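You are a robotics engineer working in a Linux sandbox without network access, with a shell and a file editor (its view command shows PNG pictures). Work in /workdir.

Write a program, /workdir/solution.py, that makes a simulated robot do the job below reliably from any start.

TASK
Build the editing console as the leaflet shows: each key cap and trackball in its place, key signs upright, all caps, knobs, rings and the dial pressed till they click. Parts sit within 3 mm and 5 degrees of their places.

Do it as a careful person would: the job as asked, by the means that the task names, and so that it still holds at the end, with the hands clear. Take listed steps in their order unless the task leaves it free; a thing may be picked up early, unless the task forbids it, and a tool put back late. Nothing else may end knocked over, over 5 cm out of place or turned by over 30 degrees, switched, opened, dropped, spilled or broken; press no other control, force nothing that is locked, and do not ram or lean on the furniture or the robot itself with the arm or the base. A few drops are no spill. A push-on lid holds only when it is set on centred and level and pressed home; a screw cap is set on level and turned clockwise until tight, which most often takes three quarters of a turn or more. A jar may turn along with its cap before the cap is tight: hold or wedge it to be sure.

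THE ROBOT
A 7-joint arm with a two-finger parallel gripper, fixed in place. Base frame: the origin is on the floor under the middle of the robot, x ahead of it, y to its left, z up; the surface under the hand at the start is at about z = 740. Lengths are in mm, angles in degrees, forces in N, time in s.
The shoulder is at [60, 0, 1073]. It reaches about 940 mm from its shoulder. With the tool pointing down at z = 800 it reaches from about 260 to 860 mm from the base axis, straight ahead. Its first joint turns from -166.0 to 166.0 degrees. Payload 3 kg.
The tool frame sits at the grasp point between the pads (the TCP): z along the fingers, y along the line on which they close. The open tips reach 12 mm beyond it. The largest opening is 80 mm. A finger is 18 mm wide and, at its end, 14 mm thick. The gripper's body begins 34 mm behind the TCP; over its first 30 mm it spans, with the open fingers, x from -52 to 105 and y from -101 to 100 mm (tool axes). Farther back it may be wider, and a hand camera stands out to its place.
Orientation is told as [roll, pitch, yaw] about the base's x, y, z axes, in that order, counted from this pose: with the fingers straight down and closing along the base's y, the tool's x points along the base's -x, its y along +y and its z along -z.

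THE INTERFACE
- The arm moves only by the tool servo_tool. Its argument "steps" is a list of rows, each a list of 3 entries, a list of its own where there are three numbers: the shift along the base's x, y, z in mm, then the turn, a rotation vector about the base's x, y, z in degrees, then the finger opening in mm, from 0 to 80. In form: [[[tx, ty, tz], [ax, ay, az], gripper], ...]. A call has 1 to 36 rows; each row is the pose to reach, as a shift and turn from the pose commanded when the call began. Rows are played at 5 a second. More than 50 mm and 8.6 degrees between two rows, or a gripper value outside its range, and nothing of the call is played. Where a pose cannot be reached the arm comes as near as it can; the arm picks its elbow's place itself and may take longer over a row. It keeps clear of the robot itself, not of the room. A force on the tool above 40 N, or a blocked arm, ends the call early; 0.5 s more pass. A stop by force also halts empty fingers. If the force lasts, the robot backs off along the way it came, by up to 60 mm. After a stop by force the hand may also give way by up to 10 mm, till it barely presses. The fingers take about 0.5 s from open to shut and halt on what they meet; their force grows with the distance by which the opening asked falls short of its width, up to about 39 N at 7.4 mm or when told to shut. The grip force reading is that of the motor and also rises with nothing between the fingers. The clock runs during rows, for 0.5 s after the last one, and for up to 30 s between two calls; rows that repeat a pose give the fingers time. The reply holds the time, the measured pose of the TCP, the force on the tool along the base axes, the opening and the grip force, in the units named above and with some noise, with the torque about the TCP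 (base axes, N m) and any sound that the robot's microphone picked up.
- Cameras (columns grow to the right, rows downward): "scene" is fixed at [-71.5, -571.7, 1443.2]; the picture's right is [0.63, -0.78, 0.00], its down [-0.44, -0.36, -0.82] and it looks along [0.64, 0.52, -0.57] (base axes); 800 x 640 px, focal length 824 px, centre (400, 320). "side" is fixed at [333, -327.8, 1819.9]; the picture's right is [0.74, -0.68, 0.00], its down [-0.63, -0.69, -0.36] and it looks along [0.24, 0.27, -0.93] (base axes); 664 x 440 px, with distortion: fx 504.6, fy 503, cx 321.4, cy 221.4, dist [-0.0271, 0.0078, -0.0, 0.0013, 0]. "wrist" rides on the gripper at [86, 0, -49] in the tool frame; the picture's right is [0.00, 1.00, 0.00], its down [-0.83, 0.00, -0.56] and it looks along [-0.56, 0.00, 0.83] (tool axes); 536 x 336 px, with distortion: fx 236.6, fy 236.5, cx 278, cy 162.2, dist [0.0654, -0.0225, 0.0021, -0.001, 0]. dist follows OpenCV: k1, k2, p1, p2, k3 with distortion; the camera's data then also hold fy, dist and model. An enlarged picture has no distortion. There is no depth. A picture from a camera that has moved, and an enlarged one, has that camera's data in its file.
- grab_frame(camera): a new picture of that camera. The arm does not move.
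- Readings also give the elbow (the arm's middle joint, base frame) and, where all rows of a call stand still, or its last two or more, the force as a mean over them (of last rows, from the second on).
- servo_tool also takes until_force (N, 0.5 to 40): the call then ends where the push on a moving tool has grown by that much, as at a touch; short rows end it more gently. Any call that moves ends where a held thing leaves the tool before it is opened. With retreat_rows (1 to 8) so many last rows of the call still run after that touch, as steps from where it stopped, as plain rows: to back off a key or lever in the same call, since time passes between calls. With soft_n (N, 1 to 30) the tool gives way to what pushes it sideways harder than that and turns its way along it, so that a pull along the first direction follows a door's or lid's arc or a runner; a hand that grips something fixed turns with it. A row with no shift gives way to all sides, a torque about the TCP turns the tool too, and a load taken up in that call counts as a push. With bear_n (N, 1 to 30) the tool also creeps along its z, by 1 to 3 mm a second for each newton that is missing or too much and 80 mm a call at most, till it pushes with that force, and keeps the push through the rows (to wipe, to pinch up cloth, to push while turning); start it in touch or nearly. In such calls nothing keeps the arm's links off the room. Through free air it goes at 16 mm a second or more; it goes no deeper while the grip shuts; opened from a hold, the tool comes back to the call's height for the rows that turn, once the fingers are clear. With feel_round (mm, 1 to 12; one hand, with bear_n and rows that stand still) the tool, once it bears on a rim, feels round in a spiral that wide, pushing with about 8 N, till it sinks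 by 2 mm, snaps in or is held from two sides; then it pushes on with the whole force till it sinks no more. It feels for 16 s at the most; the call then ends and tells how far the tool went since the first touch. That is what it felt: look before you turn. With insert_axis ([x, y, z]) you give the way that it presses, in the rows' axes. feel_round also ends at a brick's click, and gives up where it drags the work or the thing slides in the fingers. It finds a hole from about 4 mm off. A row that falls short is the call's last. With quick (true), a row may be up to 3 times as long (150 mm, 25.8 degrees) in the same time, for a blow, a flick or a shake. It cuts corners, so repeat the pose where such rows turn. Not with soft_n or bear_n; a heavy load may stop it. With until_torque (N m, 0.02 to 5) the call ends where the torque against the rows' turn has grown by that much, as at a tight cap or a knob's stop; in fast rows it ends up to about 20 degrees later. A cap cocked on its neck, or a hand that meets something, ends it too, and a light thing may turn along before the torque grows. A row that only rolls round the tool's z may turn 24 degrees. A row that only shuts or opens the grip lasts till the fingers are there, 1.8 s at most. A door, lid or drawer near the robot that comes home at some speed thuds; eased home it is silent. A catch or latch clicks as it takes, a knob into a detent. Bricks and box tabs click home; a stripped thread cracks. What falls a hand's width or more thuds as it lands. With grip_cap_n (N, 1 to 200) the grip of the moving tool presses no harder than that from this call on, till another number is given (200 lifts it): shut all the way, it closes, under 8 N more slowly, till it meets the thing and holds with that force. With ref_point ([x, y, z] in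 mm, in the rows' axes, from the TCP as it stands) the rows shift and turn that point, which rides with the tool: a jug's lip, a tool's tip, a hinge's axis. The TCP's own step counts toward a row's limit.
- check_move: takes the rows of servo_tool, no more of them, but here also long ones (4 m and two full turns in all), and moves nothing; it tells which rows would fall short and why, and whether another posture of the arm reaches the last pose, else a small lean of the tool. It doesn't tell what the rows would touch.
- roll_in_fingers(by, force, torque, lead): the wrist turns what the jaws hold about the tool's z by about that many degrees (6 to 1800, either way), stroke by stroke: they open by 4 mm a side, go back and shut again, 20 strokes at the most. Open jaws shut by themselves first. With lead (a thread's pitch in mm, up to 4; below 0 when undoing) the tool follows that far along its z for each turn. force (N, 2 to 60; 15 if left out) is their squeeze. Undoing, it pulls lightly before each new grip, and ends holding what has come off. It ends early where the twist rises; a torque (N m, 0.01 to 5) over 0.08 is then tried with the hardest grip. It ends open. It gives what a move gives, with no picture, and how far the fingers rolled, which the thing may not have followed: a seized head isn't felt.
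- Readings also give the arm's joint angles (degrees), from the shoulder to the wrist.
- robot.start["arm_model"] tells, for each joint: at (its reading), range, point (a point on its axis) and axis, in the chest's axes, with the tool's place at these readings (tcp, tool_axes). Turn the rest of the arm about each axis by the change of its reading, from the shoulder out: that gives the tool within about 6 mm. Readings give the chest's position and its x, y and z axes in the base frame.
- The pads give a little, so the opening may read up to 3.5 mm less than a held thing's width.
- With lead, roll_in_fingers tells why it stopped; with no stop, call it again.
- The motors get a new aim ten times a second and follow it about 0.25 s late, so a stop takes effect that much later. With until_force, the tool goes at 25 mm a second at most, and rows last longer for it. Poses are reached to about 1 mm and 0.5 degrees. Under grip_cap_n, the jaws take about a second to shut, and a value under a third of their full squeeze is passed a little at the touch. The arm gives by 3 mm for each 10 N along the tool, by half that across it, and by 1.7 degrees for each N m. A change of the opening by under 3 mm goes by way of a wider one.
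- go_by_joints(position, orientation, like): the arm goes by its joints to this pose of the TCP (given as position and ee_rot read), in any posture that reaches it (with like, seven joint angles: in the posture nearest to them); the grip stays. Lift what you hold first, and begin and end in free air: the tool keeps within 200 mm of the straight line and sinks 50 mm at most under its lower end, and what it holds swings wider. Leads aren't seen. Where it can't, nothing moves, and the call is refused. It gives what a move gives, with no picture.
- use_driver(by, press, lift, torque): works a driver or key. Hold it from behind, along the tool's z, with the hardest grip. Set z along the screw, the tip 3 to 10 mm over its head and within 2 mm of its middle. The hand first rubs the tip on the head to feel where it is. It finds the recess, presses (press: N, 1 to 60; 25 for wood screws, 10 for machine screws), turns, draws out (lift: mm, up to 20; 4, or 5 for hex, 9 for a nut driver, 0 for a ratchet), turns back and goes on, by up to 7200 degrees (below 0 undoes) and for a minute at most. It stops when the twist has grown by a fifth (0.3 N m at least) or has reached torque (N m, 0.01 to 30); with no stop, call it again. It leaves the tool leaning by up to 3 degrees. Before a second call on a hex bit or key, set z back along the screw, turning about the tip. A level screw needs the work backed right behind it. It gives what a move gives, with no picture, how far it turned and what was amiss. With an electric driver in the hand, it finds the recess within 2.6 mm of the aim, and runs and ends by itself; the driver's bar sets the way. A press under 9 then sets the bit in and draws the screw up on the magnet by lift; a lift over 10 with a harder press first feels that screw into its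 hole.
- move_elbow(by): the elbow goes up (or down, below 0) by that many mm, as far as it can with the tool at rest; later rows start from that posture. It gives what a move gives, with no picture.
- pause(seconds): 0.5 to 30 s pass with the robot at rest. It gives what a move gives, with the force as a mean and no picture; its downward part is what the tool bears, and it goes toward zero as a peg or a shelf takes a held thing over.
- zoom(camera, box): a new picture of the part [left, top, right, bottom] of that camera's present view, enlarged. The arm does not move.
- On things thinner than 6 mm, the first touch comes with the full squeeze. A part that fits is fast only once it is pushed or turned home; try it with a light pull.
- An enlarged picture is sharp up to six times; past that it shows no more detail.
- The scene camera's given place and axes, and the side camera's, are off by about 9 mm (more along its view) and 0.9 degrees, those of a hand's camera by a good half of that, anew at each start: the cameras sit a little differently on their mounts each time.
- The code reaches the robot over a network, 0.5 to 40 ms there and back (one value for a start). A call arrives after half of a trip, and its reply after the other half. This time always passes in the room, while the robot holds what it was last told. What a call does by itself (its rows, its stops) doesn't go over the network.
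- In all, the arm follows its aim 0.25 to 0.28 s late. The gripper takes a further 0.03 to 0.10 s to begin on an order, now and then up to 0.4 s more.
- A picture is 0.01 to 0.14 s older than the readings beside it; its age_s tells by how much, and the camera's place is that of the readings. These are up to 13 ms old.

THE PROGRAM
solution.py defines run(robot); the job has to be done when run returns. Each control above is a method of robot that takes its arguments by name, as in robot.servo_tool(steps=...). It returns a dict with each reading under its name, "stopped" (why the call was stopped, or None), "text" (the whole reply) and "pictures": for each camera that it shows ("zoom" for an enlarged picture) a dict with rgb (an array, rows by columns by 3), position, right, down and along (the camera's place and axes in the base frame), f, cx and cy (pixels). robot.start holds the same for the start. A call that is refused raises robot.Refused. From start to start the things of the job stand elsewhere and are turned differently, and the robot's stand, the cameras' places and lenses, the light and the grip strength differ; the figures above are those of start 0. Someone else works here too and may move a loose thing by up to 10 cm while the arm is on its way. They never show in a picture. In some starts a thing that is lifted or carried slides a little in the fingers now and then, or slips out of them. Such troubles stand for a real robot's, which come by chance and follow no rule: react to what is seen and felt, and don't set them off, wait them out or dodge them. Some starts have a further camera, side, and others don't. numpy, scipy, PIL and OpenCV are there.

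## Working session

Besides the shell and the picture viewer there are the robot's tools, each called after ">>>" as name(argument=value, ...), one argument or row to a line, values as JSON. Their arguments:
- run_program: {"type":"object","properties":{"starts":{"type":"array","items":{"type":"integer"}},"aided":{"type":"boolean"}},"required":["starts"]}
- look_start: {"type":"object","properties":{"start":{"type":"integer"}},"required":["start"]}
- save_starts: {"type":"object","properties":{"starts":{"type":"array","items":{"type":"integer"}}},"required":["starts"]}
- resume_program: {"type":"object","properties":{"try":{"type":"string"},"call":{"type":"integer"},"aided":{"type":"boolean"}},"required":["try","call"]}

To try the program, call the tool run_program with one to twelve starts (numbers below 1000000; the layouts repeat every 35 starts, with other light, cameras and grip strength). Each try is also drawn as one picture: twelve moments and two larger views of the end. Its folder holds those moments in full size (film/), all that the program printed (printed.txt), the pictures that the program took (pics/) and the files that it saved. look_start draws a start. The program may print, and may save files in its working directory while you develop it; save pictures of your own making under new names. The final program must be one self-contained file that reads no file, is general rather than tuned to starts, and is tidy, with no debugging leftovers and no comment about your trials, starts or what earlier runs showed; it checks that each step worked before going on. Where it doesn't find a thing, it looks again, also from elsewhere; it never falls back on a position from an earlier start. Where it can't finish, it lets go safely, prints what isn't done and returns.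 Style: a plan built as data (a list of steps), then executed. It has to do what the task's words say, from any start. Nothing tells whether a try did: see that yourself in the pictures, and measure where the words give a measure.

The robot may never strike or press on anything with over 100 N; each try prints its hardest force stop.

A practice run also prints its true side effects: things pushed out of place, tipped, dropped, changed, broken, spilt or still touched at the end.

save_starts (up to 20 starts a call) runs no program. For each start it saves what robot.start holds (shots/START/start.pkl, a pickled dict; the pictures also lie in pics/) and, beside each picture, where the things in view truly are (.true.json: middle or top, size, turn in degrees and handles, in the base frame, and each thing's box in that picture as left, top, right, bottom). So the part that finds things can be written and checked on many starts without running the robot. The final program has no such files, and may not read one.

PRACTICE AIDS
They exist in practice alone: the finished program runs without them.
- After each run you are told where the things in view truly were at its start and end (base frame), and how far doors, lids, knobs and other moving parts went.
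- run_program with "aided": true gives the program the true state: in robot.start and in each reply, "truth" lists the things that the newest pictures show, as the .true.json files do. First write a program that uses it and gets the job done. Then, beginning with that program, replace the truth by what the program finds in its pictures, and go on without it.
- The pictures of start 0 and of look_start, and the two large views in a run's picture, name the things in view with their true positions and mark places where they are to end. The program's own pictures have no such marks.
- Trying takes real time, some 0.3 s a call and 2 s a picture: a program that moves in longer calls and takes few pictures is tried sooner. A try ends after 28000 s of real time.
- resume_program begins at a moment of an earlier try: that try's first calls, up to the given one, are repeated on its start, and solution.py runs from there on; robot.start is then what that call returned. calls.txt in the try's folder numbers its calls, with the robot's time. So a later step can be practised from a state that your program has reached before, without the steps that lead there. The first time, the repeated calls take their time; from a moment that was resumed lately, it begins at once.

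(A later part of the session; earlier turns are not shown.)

```bash
cd /workdir && ls && ls src && wc -l src/* solution.py && md5sum solution.py /tmp/final_B.py && diff -r src /tmp/src_B
```

```text
ana.py
ba.py
base.py
build.py
c2.py
conf.py
devlog.py
dv.py
ed.py
endv.py
ev.sh
faces.pkl
fe.sh
frames.pkl
idt.py
lg.sh
lib.py
m2.py
m3.py
meas.py
mont.py
off.py
p1.py
pics
pm.py
rg.py
rg2.py
runs
s1.py
shots
solution.py
spots.pkl
src
start0
t_common.py
t_drop.py
t_drop2.py
t_e1.py
t_e2.py
t_e3.py
t_job.py
t_job2.py
t_look.py
t_meas.py
t_pull.py
t_res.py
t_roll.py
t_survey.py
trk.py
v
a_base.py
b_arm.py
c_view.py
d_console.py
e_shapes.py
f_fit.py
g_bench.py
h_looks.py
i_search.py
j_hand.py
k_eyes.py
l_job.py
   145 src/a_base.py
   165 src/b_arm.py
   172 src/c_view.py
   181 src/d_console.py
   120 src/e_shapes.py
    97 src/f_fit.py
    90 src/g_bench.py
   115 src/h_looks.py
   189 src/i_search.py
   210 src/j_hand.py
   199 src/k_eyes.py
   254 src/l_job.py
  1912 solution.py
  3849 total
05fc1346d5beafc4f10c4faf08fda519  solution.py
05fc1346d5beafc4f10c4faf08fda519  /tmp/final_B.py
diff -r src/d_console.py /tmp/src_B/d_console.py
7d6
< CAMERA_SEATS = [pose_of((0.0, 0.0, depth)) for depth in range(-21, 22, 7)]  # how it may sit along its line of sight
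127a127
>     camera.correction = np.eye(4)
155,159c155,157
<         picture = camera.picture(grid((-60.0, 130.0), (-90.0, 215.0), PANEL_TOP))
<         matches = [(*match_bars(View(picture, camera.given_pose(picture) @ seat), 60.0, range(-8, 9)), seat)
<                    for seat in CAMERA_SEATS]
<         contrast, offset, camera.correction = max(matches, key=lambda match: match[0])
<         DEBUG("bars", contrast, offset[:2, 3], heading(offset[:, 0]), camera.correction[2, 3])
---
>         contrast, offset = match_bars(camera.view(grid((-60.0, 130.0), (-90.0, 215.0), PANEL_TOP)),
>                                       60.0, np.arange(-8.0, 8.1, 1.0))
>         DEBUG("bars", contrast, offset[:2, 3], heading(offset[:, 0]))
```

```bash
cd /workdir; cat build.py; python3 endv.py 039
```

```text
import glob,sys,re,ast
def text(debug=True):
    s=''.join(open(f).read() for f in sorted(glob.glob('/workdir/src/*.py')))
    if not debug:
        L=s.split('\n');drop=set()
        for n in ast.walk(ast.parse(s)):
            if isinstance(n,ast.Expr) and isinstance(n.value,ast.Call) and getattr(n.value.func,'id','')=='DEBUG': drop|=set(range(n.lineno-1,n.end_lineno))
        s='\n'.join(l for i,l in enumerate(L) if i not in drop)
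        return s.rstrip()+'\n'
    return s+'\n'+open('/workdir/devlog.py').read()
if __name__=='__main__':
    open('/workdir/lib.py','w').write(text())
    if len(sys.argv)>1:
        s=text(False) if sys.argv[1]=='final' else text()+open(sys.argv[1]).read()
        compile(s,'solution.py','exec'); open('/workdir/solution.py','w').write(s)
```

View /workdir/v/k.png

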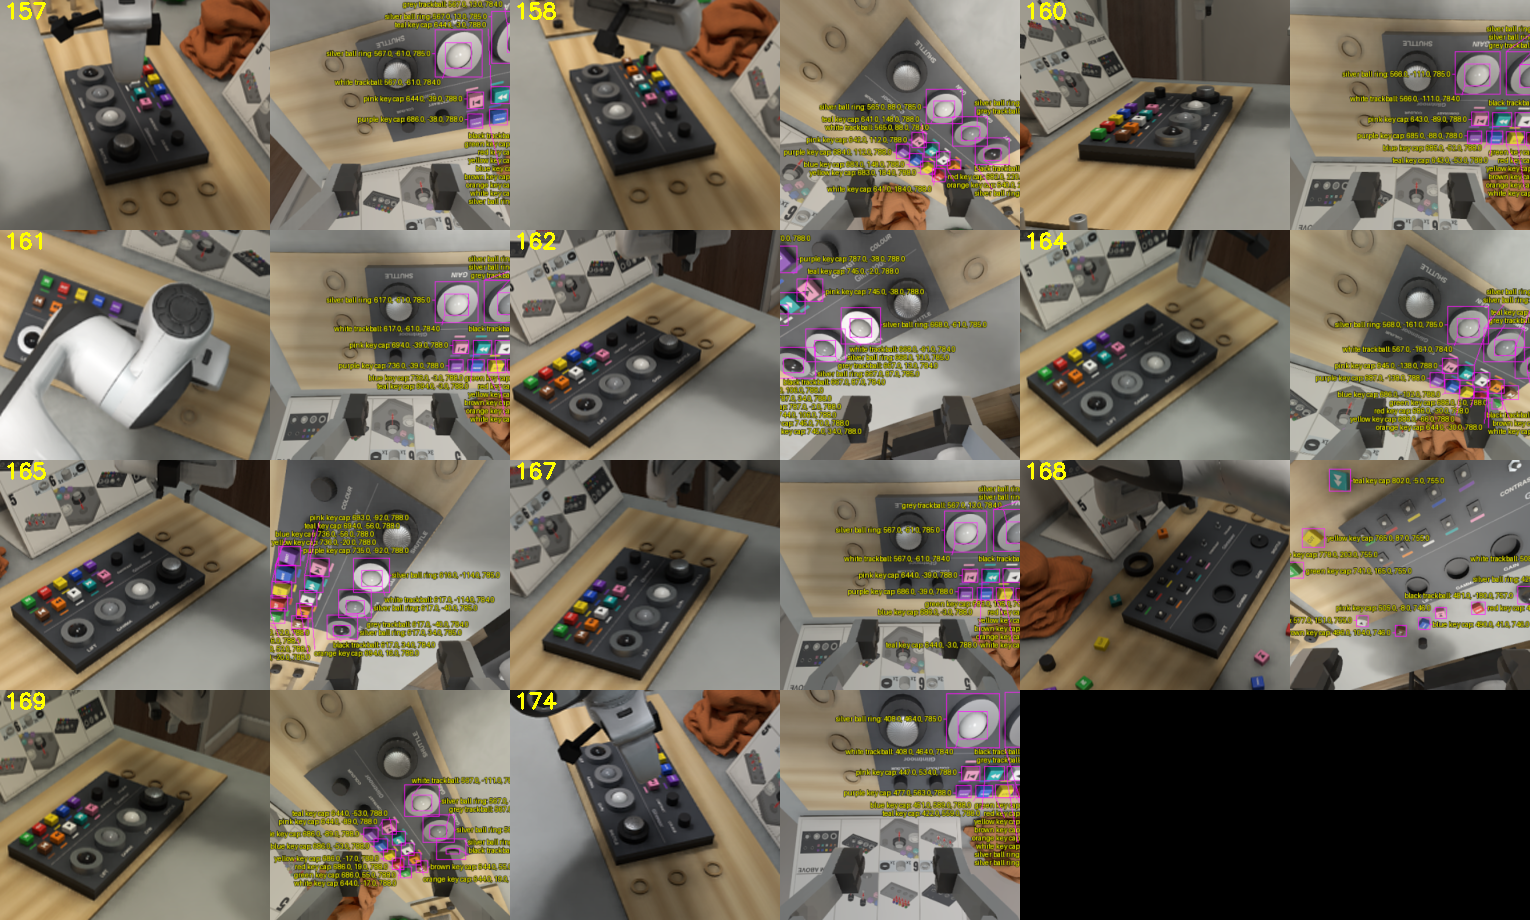

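```bash
cd /workdir && python3 build.py final && awk 'length>120' solution.py; grep -n "DEBUG\|pickle\|open(" solution.py; sed -n 1,520p solution.py
```

```text
"""Builds the editing console: key caps, knobs, trackballs, ball rings, shuttle ring and dial.

All planning is done in the bench frame: its origin lies on the table under the middle of the console,
x points from the console's front to its back, y to its left and z up. Lengths are in mm, angles in degrees.
A pose is a 4 x 4 matrix.
"""
import contextlib
import copy
import heapq
import itertools
from collections import Counter
from dataclasses import dataclass, field
from functools import cache, cached_property

import cv2
import numpy as np
from scipy.ndimage import gaussian_filter1d
from scipy.optimize import least_squares
from scipy.spatial.transform import Rotation

# ---------------------------------------------------------------- the kit

TABLE_HEIGHT = 740.0
BOARD_TOP = 9.0
PANEL_TOP = 37.1
WELL_FLOOR = 26.8
BOARD = (-110.0, 180.0, -350.0, 350.0)
NEXT_BOARD = (-110.0, 180.0, 380.0, 1100.0)
CONSOLE = (-95.0, 95.0, -160.0, 160.0)
KEY_COLOURS = ("green", "red", "yellow", "blue", "purple", "brown", "orange", "white", "teal", "pink")
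STEMS = np.array([(x, y) for x in (71.0, 29.0) for y in (135.0, 99.0, 63.0, 27.0, -9.0)])
KNOB_SHAFTS = ((50.0, -60.0), (50.0, -120.0))
SOCKETS = ((-48.0, 117.0), (-48.0, 43.0), (-48.0, -31.0))
JOG_SHAFT = (-48.0, -114.0)
COLOUR_BARS = np.c_[STEMS - (14.75, 0.0), np.full(10, PANEL_TOP)]


# ---------------------------------------------------------------- the plan

@dataclass(frozen=True)
class Step:
    part: str
    place: tuple  # where the part's middle belongs
    push: float  # the force with which it is pressed home; 0 for a part that is only laid in

    @property
    def aim(self):
        """Where the fingers take the part; one that is laid in is let go just above its place."""
        return np.add(self.place, (0.0, 0.0, 0.0 if self.push else 4.5))


PLAN = [
    *(Step(f"{colour} cap", (*stem, 47.2), 15.0) for colour, stem in zip(KEY_COLOURS, STEMS)),
    *(Step("knob", (*shaft, 48.4), 20.0) for shaft in KNOB_SHAFTS),
    *(Step(f"{shade} ball", (*socket, 43.8), 0.0) for shade, socket in zip(("black", "grey", "white"), SOCKETS)),
    *(Step("ball ring", (*socket, 44.5), 15.0) for socket in SOCKETS),
    Step("shuttle ring", (*JOG_SHAFT, 44.1), 15.0),
    Step("dial", (*JOG_SHAFT, 53.8), 21.0),
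]

# ---------------------------------------------------------------- geometry

UP = np.array([0.0, 0.0, 1.0])
TOOL_DOWN = np.diag([-1.0, 1.0, -1.0])


def turn(vector):
    """The rotation matrix of a rotation vector."""
    return cv2.Rodrigues(np.radians(np.asarray(vector, float)))[0]


def turn_z(angle):
    return turn((0.0, 0.0, angle))


def turn_vector(rotation):
    return Rotation.from_matrix(rotation).as_rotvec(degrees=True)


def pose_of(position=(0.0, 0.0, 0.0), rotation=np.eye(3)):
    pose = np.eye(4)
    pose[:3, :3], pose[:3, 3] = rotation, position
    return pose


def inverse(pose):
    return pose_of(-pose[:3, :3].T @ pose[:3, 3], pose[:3, :3].T)


def apply(pose, points):
    return np.asarray(points, float) @ pose[:3, :3].T + pose[:3, 3]


def shifted(pose, shift):
    return pose_of(pose[:3, 3] + shift, pose[:3, :3])


def length(vectors):
    return np.sqrt(np.sum(np.square(vectors), axis=-1))


def unit(vectors):
    return np.asarray(vectors, float) / (length(vectors)[..., None] + 1e-12)


def heading(vector):
    return np.degrees(np.arctan2(vector[1], vector[0]))


def angle_between(one, other):
    return np.degrees(np.arccos(np.clip(unit(one) @ unit(other), -1.0, 1.0)))


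def wrapped(angle, lowest=-180.0):
    return (angle - lowest) % 360.0 + lowest


def lean_of(axis):
    """The level rotation vector that turns the vertical into this axis."""
    angle = np.degrees(np.arccos(np.clip(axis[2], -1.0, 1.0)))
    return angle * unit((-axis[1], axis[0] + 1e-9, 0.0))


def lean_and_yaw(rotation):
    """Splits a tool orientation into turn(lean) @ turn_z(yaw) @ TOOL_DOWN."""
    lean = lean_of(-rotation[:, 2])
    return lean, heading(-turn(-lean) @ rotation[:, 0])


def tool_rotation(yaw, lean=(0.0, 0.0, 0.0)):
    return turn(lean) @ turn_z(yaw) @ TOOL_DOWN


def grid(xs, ys, z):
    """Points of a level plane, indexed by x and y."""
    x, y = np.meshgrid(xs, ys, indexing="ij")
    return np.stack([x, y, np.broadcast_to(z, x.shape)], axis=-1)


def within(rectangle, points, margin=0.0):
    x0, x1, y0, y1 = rectangle[:4]
    x, y = points[..., 0], points[..., 1]
    return (x > x0 - margin) & (x < x1 + margin) & (y > y0 - margin) & (y < y1 + margin)


# ---------------------------------------------------------------- the arm

class Trouble(Exception):
    """Something did not go as planned; the step may be tried again."""


class Missing(Trouble):
    """A search of the whole bench did not turn up a part."""


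class Arm:
    """Moves the tool between poses of the working frame."""

    ROW_SHIFT, ROW_TURN, ROWS = 46.0, 8.2, 36
    WRIST_REACH = 714.0
    ROLL_RANGE = (-108.0, 198.0)

    def __init__(self, robot):
        self.robot = robot
        self.reply = robot.start
        self.frame = pose_of((0.0, 0.0, TABLE_HEIGHT))
        self.base_shoulder = np.add(robot.start["chest position"], robot.start["arm_model"]["point"][0])
        self.opening = 80.0
        self.clicks = 0  # how many parts were heard to snap in, less those heard to pop off again

    @property
    def base_pose(self):
        rotation = Rotation.from_euler("xyz", self.reply["ee_rot"], degrees=True).as_matrix()
        return pose_of(self.reply["position"], rotation @ TOOL_DOWN)

    @property
    def pose(self):
        return inverse(self.frame) @ self.base_pose

    @property
    def width(self):
        return self.reply["grip_width"]

    @property
    def twist(self):
        """How far the upper arm is turned about its length."""
        return abs(self.reply["joint angles"][2])

    @property
    def shoulder(self):
        return apply(inverse(self.frame), self.base_shoulder)

    def yaw_of(self, pose):
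        """The tool's yaw, counted so that the last joint passes no stop between any two such values."""
        return wrapped(lean_and_yaw(pose[:3, :3])[1], heading(pose[:3, 3] - self.shoulder) - 135.0)

    def spare_reach(self, pose):
        """By how much the arm could stretch further at this pose; below 0 if it cannot take the pose."""
        span = apply(pose, (0.0, 0.0, -207.0)) - self.shoulder
        local = span @ pose[:3, :3]
        roll = wrapped(-heading((-local[0], local[1])), -135.0)
        nearest = 230.0 + 190.0 * max(0.0, unit(span[:2]) @ pose[:2, 2])
        if not self.ROLL_RANGE[0] < roll < self.ROLL_RANGE[1] or length(span[:2]) < nearest:
            return -100.0
        return self.WRIST_REACH - np.hypot(length(local[:2]) - 88.0, local[2])

    def strain(self, pose):
        """A cost for a pose at which the arm is nearly stretched out or folded up."""
        spare = self.spare_reach(pose)
        return max(0.0, 0.3 * (25.0 - spare), 0.15 * (spare - 360.0))

    def between(self, start, end, stride=ROW_SHIFT):
        """Poses from one pose to another, a row apart."""
        leans = [lean_and_yaw(pose[:3, :3])[0] for pose in (start, end)]
        yaws = [self.yaw_of(pose) for pose in (start, end)]
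        shift = end[:3, 3] - start[:3, 3]
        for count in itertools.count(max(1, int(np.ceil(length(shift) / stride)),
                                         int(abs(yaws[1] - yaws[0]) / self.ROW_TURN))):
            poses = [pose_of(start[:3, 3] + t * shift,
                             tool_rotation((1 - t) * yaws[0] + t * yaws[1], (1 - t) * leans[0] + t * leans[1]))
                     for t in np.linspace(0.0, 1.0, count + 1)]
            turns = turn_vector(np.array([b[:3, :3] @ a[:3, :3].T for a, b in zip(poses, poses[1:])]))
            if length(turns).max() <= self.ROW_TURN:
                return poses[1:]

    def through(self, waypoints, stride=ROW_SHIFT):
        waypoints = [self.pose, *waypoints]
        return [pose for a, b in zip(waypoints, waypoints[1:]) for pose in self.between(a, b, stride)]

    def rows(self, poses, origin):
        """The poses as shifts and turns from the origin; the turns run on smoothly past half a turn."""
        axes = self.frame[:3, :3]
        rows, swing = [], np.zeros(3)
        for pose in poses:
            short = turn_vector(pose[:3, :3] @ origin[:3, :3].T)
            long = short - 360.0 * unit(short)
            swing = short if length(short - swing) <= length(long - swing) else long
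            rows.append([(axes @ (pose[:3, 3] - origin[:3, 3])).tolist(), (axes @ swing).tolist(), float(self.opening)])
        return rows

    def reaches(self, poses):
        """Whether the joints can follow these poses."""
        every = -(-len(poses) // self.ROWS)
        rows = self.rows(poses, self.pose)[::-every][::-1]
        return "would fall short" not in self.robot.check_move(steps=rows)["text"]

    def send(self, rows, **options):
        self.reply = self.robot.servo_tool(steps=rows, **options)
        heard = str(self.reply.get("heard", ""))
        self.clicks += heard.count("snap") - heard.count("pop")
        if "left the tool" in str(self.reply["stopped"]):
            raise Trouble("the part slipped out of the fingers")
        return not self.reply["stopped"] and "out of reach" not in self.reply["text"]

    def play(self, poses, **options):
        """Plays the poses as rows. Returns whether the arm got to the end."""
        origin = self.pose
        while poses:
            rows = self.rows(poses[:self.ROWS], origin)
            count = int(np.argmax([length(row[1]) > 170.0 for row in rows])) or len(rows)
            if not self.send(rows[:count], **options):
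                return False
            origin, poses = poses[count - 1], poses[count:]
        return True

    def move(self, *waypoints, stride=ROW_SHIFT):
        """Goes through free air. Returns whether the joints could follow."""
        poses = self.through(waypoints, stride)
        arrived = self.play(poses + poses[-1:])
        if self.reply["stopped"]:
            raise Trouble(f"the arm was {self.reply['stopped']}")
        return arrived

    def feel(self, *waypoints, force, stride=3.5):
        """Goes slowly and halts at a push of this force. Returns whether it halted."""
        return not self.play(self.through(waypoints, stride), until_force=force)

    def settle(self, pose):
        """Goes a short way and makes up for the play in the joints."""
        for _ in range(3):
            self.move(pose, stride=12.0)
            if length(self.pose[:2, 3] - pose[:2, 3]) < 0.8:
                break

    def bear(self, force, count, **options):
        """Pushes straight down with a force, for a count of rows."""
        self.play([self.pose] * count, bear_n=force, insert_axis=[0.0, 0.0, -1.0], **options)

    def grip(self, opening, rise=0.0):
        self.opening = opening
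        self.play([shifted(self.pose, rise * UP)])

    def raise_elbow(self):
        """Left alone, the elbow sinks to one side until the shoulder runs into its stops."""
        if self.twist > 25.0:
            self.reply = self.robot.move_elbow(by=200.0)

    def untwist(self):
        """Brings a shoulder that has turned over back round, high above the bench."""
        if self.twist > 80.0:
            middle = (self.shoulder - 450.0 * unit(self.shoulder * (1, 1, 0))) * (1, 1, 0) + 330.0 * UP
            self.move(shifted(self.pose, (330.0 - self.pose[2, 3]) * UP),
                      pose_of(middle, tool_rotation(heading(-self.shoulder))))
            bearing = float(heading(self.base_pose[:3, 3] - self.base_shoulder))
            with contextlib.suppress(self.robot.Refused):
                self.reply = self.robot.go_by_joints(position=self.reply["position"], orientation=self.reply["ee_rot"],
                                                     like=[bearing, 0.0, 0.0, 120.0, 0.0, 60.0, 0.0])


# ---------------------------------------------------------------- pictures

def camera_pose(picture):
    u, _, vt = np.linalg.svd(np.array([picture["right"], picture["down"], picture["along"]], float).T)
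    return pose_of(picture["position"], u @ vt)


def sample(image, pixels):
    """The image's values at an array of pixel positions."""
    pixels = np.asarray(pixels, np.float32)
    flat = pixels.reshape(-1, pixels.shape[-2], 2)
    values = cv2.remap(image, flat, None, cv2.INTER_LINEAR, borderMode=cv2.BORDER_REPLICATE)
    return values.reshape(pixels.shape[:-1] + image.shape[2:])


class View:
    """A picture with the pose of its camera."""

    DIRECTIONS = 12

    def __init__(self, picture, pose, screens=()):
        self.rgb = np.asarray(picture["rgb"], np.float32)
        self.pose, self.eye = pose, pose[:3, 3]
        self.focal = np.array([picture["f"], picture.get("fy", picture["f"])])
        self.centre = np.array([picture["cx"], picture["cy"]]) - 0.5
        self.dist = picture.get("dist")
        self.size = np.array(self.rgb.shape[1::-1])
        self.screens = screens

    def project(self, points):
        local = (np.asarray(points, float) - self.eye) @ self.pose[:3, :3]
        flat = local[..., :2] / np.maximum(local[..., 2:], 1e-3)
        if self.dist is not None:
            k1, k2, p1, p2 = self.dist[:4]
            x, y = np.moveaxis(np.clip(flat, -3.0, 3.0), -1, 0)
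            r2 = np.minimum(x * x + y * y, 2.5)
            gain = 1 + k1 * r2 + k2 * r2 * r2
            flat = np.stack([x * gain + 2 * p1 * x * y + p2 * (r2 + 2 * x * x),
                             y * gain + 2 * p2 * x * y + p1 * (r2 + 2 * y * y)], axis=-1)
        return flat * self.focal + self.centre

    def inside(self, pixels, margin=1.0):
        return np.all((pixels >= margin) & (pixels <= self.size - 1 - margin), axis=-1)

    def shows(self, points, margin=1.0):
        return self.inside(self.project(points), margin)

    def colours(self, points):
        return sample(self.rgb, self.project(points))

    def scale(self, point):
        """Pixels per mm at this point."""
        return self.focal[0] / max((point - self.eye) @ self.pose[:3, 2], 1.0)

    def hides(self, points):
        """Which of the points lie behind one of the screens, boxes given by their pose and half size."""
        hidden = np.zeros(points.shape[:-1], bool)
        for pose, half in self.screens:
            eye = apply(inverse(pose), self.eye)
            rays = (points - self.eye) @ pose[:3, :3] + 1e-9
            low, high = (-half - eye) / rays, (half - eye) / rays
            enter, leave = np.minimum(low, high).max(axis=-1), np.maximum(low, high).min(axis=-1)
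            hidden |= (enter < leave) & (enter > 0.0) & (enter < 1.0)
        return hidden

    @cached_property
    def edge_tensor(self):
        """The products xx, xy and yy of the picture's gradients, summed over brightness and colour."""
        red, green, blue = cv2.split(cv2.GaussianBlur(self.rgb, (0, 0), 0.8))
        level = cv2.GaussianBlur(self.rgb.mean(axis=-1), (0, 0), 4.0) + 25.0
        tensor = 0.0
        for channel in ((red + green + blue) / 3, 0.8 * (red - green), 0.8 * ((red + green) / 2 - blue)):
            x, y = (cv2.Scharr(channel, cv2.CV_32F, *order) / (32 * level) for order in ((1, 0), (0, 1)))
            tensor = tensor + np.dstack([x * x, x * y, y * y])
        return tensor

    @cached_property
    def edge_floor(self):
        """The squared gradient below which there is only grain or shading."""
        return 3.0 * np.percentile(self.edge_tensor[::3, ::3, ::2].sum(axis=-1), 35) + 0.006 ** 2

    def edges_across(self, tensor, nx, ny):
        """The strength of edges that have this normal, and how clear they are (0 to 1)."""
        xx, xy, yy = np.moveaxis(tensor, -1, 0)
        across = np.maximum(xx * nx * nx + 2 * xy * nx * ny + yy * ny * ny, 0.0)
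        along = np.maximum(xx + yy - across, 0.0)
        return np.sqrt(across), across / (across + 5 * along + self.edge_floor)

    @cached_property
    def edge_layers(self):
        """For each direction of the normal, how clear an edge lies at or next to each pixel."""
        layers = []
        for nx, ny, _ in circle(np.arange(self.DIRECTIONS) * np.pi / self.DIRECTIONS).tolist():
            strength, clarity = self.edges_across(self.edge_tensor, nx, ny)
            step = np.rint((ny, nx)).astype(int)
            crest = strength >= np.maximum(np.roll(strength, step, (0, 1)), np.roll(strength, -step, (0, 1)))
            layers.append(cv2.GaussianBlur(cv2.dilate(np.float32(clarity * crest), None), (0, 0), 0.6))
        return np.array(layers)

    def busyness(self, points):
        """How many of the points lie on edges, not counting those of one prevailing direction."""
        x, y = np.clip(np.rint(self.project(points).reshape(-1, 2)), 0, self.size - 1).astype(int).T
        return np.median((self.edge_layers[:, y, x] > 0.55).reshape(4, -1).sum(axis=1))

    def seen_from(self, frame):
        """The same view with its poses told in another frame."""
        view = copy.copy(self)
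        view.pose = inverse(frame) @ self.pose
        view.eye = view.pose[:3, 3]
        view.screens = [(inverse(frame) @ pose, half) for pose, half in self.screens]
        return view

    def reduced(self, factor):
        size = np.rint(self.size * min(factor, 1.0)).astype(int)
        (f, fy), (cx, cy) = np.array([self.focal, self.centre + 0.5]) * size / self.size
        rgb = cv2.resize(self.rgb, size.tolist(), interpolation=cv2.INTER_AREA)
        return View({"rgb": rgb, "f": f, "fy": fy, "cx": cx, "cy": cy, "dist": self.dist}, self.pose, self.screens)


class HandCamera:
    """Takes pictures with the wrist camera and corrects the camera poses that come with them."""

    def __init__(self, arm):
        self.arm = arm
        self.whole = arm.robot.start["pictures"].get("wrist") or self.picture()
        self.given_mount = inverse(arm.base_pose) @ camera_pose(self.whole)
        self.base_shift, self.base_turn = np.zeros(3), np.eye(3)
        self.correction = np.eye(4)

    @property
    def mount(self):
        """The camera's pose in the tool frame."""
        return self.given_mount @ self.correction

    def picture(self, points=None):
        """The whole picture, or an enlarged one that covers the points."""
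        if points is None:
            return self.arm.robot.grab_frame(camera="wrist")["pictures"]["wrist"]
        view = View(self.whole, self.arm.pose @ self.mount)
        pixels = np.clip(view.project(np.reshape(points, (-1, 3))), 0, view.size)
        half = np.maximum(np.ptp(pixels, axis=0) / 2, view.size / 12)
        middle = np.clip((pixels.min(axis=0) + pixels.max(axis=0)) / 2, half, view.size - half)
        box = [int(round(edge)) for edge in (*(middle - half), *(middle + half))]
        return self.arm.robot.zoom(camera="wrist", box=box)["pictures"]["zoom"]

    def given_pose(self, picture):
        """The picture's camera pose, brought into line with the arm's readings."""
        pose = camera_pose(picture)
        return inverse(self.arm.frame) @ pose_of(pose[:3, 3] + self.base_shift, self.base_turn @ pose[:3, :3])

    def view(self, points=None, screens=()):
        picture = self.picture(points)
        return View(picture, self.given_pose(picture) @ self.correction, screens)

    def tool_pose(self, eye, rotation):
        """The tool pose of this orientation that has the camera at the eye."""
        return pose_of(eye - rotation @ self.mount[:3, 3], rotation)

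    def match_readings(self, pictures, base_poses):
        """Finds the steady offsets between the camera poses in the pictures and the tool poses read with them."""
        def misfit(x):
            mount = self.given_mount @ pose_of(x[:3], turn(x[3:6]))
            pairs = [(camera_pose(picture), tool @ mount) for picture, tool in zip(pictures, base_poses)]
            return np.ravel([(given[:3, 3] + x[6:9] - read[:3, 3],
                              3.0 * turn_vector(turn(x[9:]) @ given[:3, :3] @ read[:3, :3].T))
                             for given, read in pairs])

        x = least_squares(misfit, np.zeros(12)).x
        self.given_mount = self.given_mount @ pose_of(x[:3], turn(x[3:6]))
        self.base_shift, self.base_turn = x[6:9], turn(x[9:])


# ---------------------------------------------------------------- finding the console

CALIBRATION_VIEWS = (  # the camera's place, the tool's yaw and its lean
    ((40, 63, 270), 0, (0, 25, 0)), ((-40, 210, 220), 0, (0, 0, 0)), ((-30, 150, 200), -65, (-20, 0, 0)),
    ((-110, 63, 175), 0, (0, -22, 0)), ((-50, 63, 170), 0, (0, 8, 0)), ((-70, -110, 220), 0, (0, 0, 0)),
    ((-30, -90, 170), 0, (28, 0, 0)), ((0, -100, 200), 75, (0, 0, 0)), ((110, 20, 215), 150, (0, 0, 0)))
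CAMERA_SEATS = [pose_of((0.0, 0.0, depth)) for depth in range(-21, 22, 7)]  # how it may sit along its line of sight


def match_board(view, shoulder):
    """Looks for the dark console on its wooden board. Returns the likeness and the bench frame."""
    cell = 6.0
    steps = np.arange(-1350.0, 1350.0, cell)
    plane = grid(shoulder[0] + steps, shoulder[1] + steps, (BOARD_TOP + PANEL_TOP) / 2)
    seen = view.shows(plane).astype(np.float32)[..., None]
    log = np.log(view.colours(plane) + 10.0)
    looks = np.stack([log.mean(axis=-1), 1.5 * (log[..., 0] - log[..., 2])], axis=-1) * seen
    around = cv2.blur(looks, (61, 61)) / (cv2.blur(seen, (61, 61))[..., None] + 1e-3)
    looks = np.clip(looks - around, -0.6, 0.6) * seen
    square = grid(*[np.arange(-72, 73) * cell] * 2, 0.0)
    outward = plane[..., :2] - shoulder[:2]
    best = (-1.0, np.eye(4))
    for yaw in range(0, 360, 4):
        local = square @ turn_z(yaw)
        console = within(CONSOLE, local)
        wood = within(BOARD, local) & ~console
        table = within(BOARD, local, 30.0) & ~within(BOARD, local)
        console, wood, table = (area.astype(np.float32) / area.sum() for area in (console, wood, table))
        likeness = (cv2.filter2D(looks[..., 0], -1, wood - console)
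                    + cv2.filter2D(looks[..., 1], -1, 2 * wood - console - table)) / 3
        likeness[(unit(outward) @ turn_z(yaw)[:2, 0] < 0.3) | (length(outward) > 850.0)] = -1.0
        at = np.unravel_index(likeness.argmax(), likeness.shape)
        if likeness[at] > best[0]:
            best = (likeness[at], pose_of((*plane[at][:2], 0.0), turn_z(yaw)))
    return best


def match_bars(view, reach, yaws=(0.0,)):
    """Looks for the ten colour bars near their expected place. Returns their contrast and their offset, a pose."""
```

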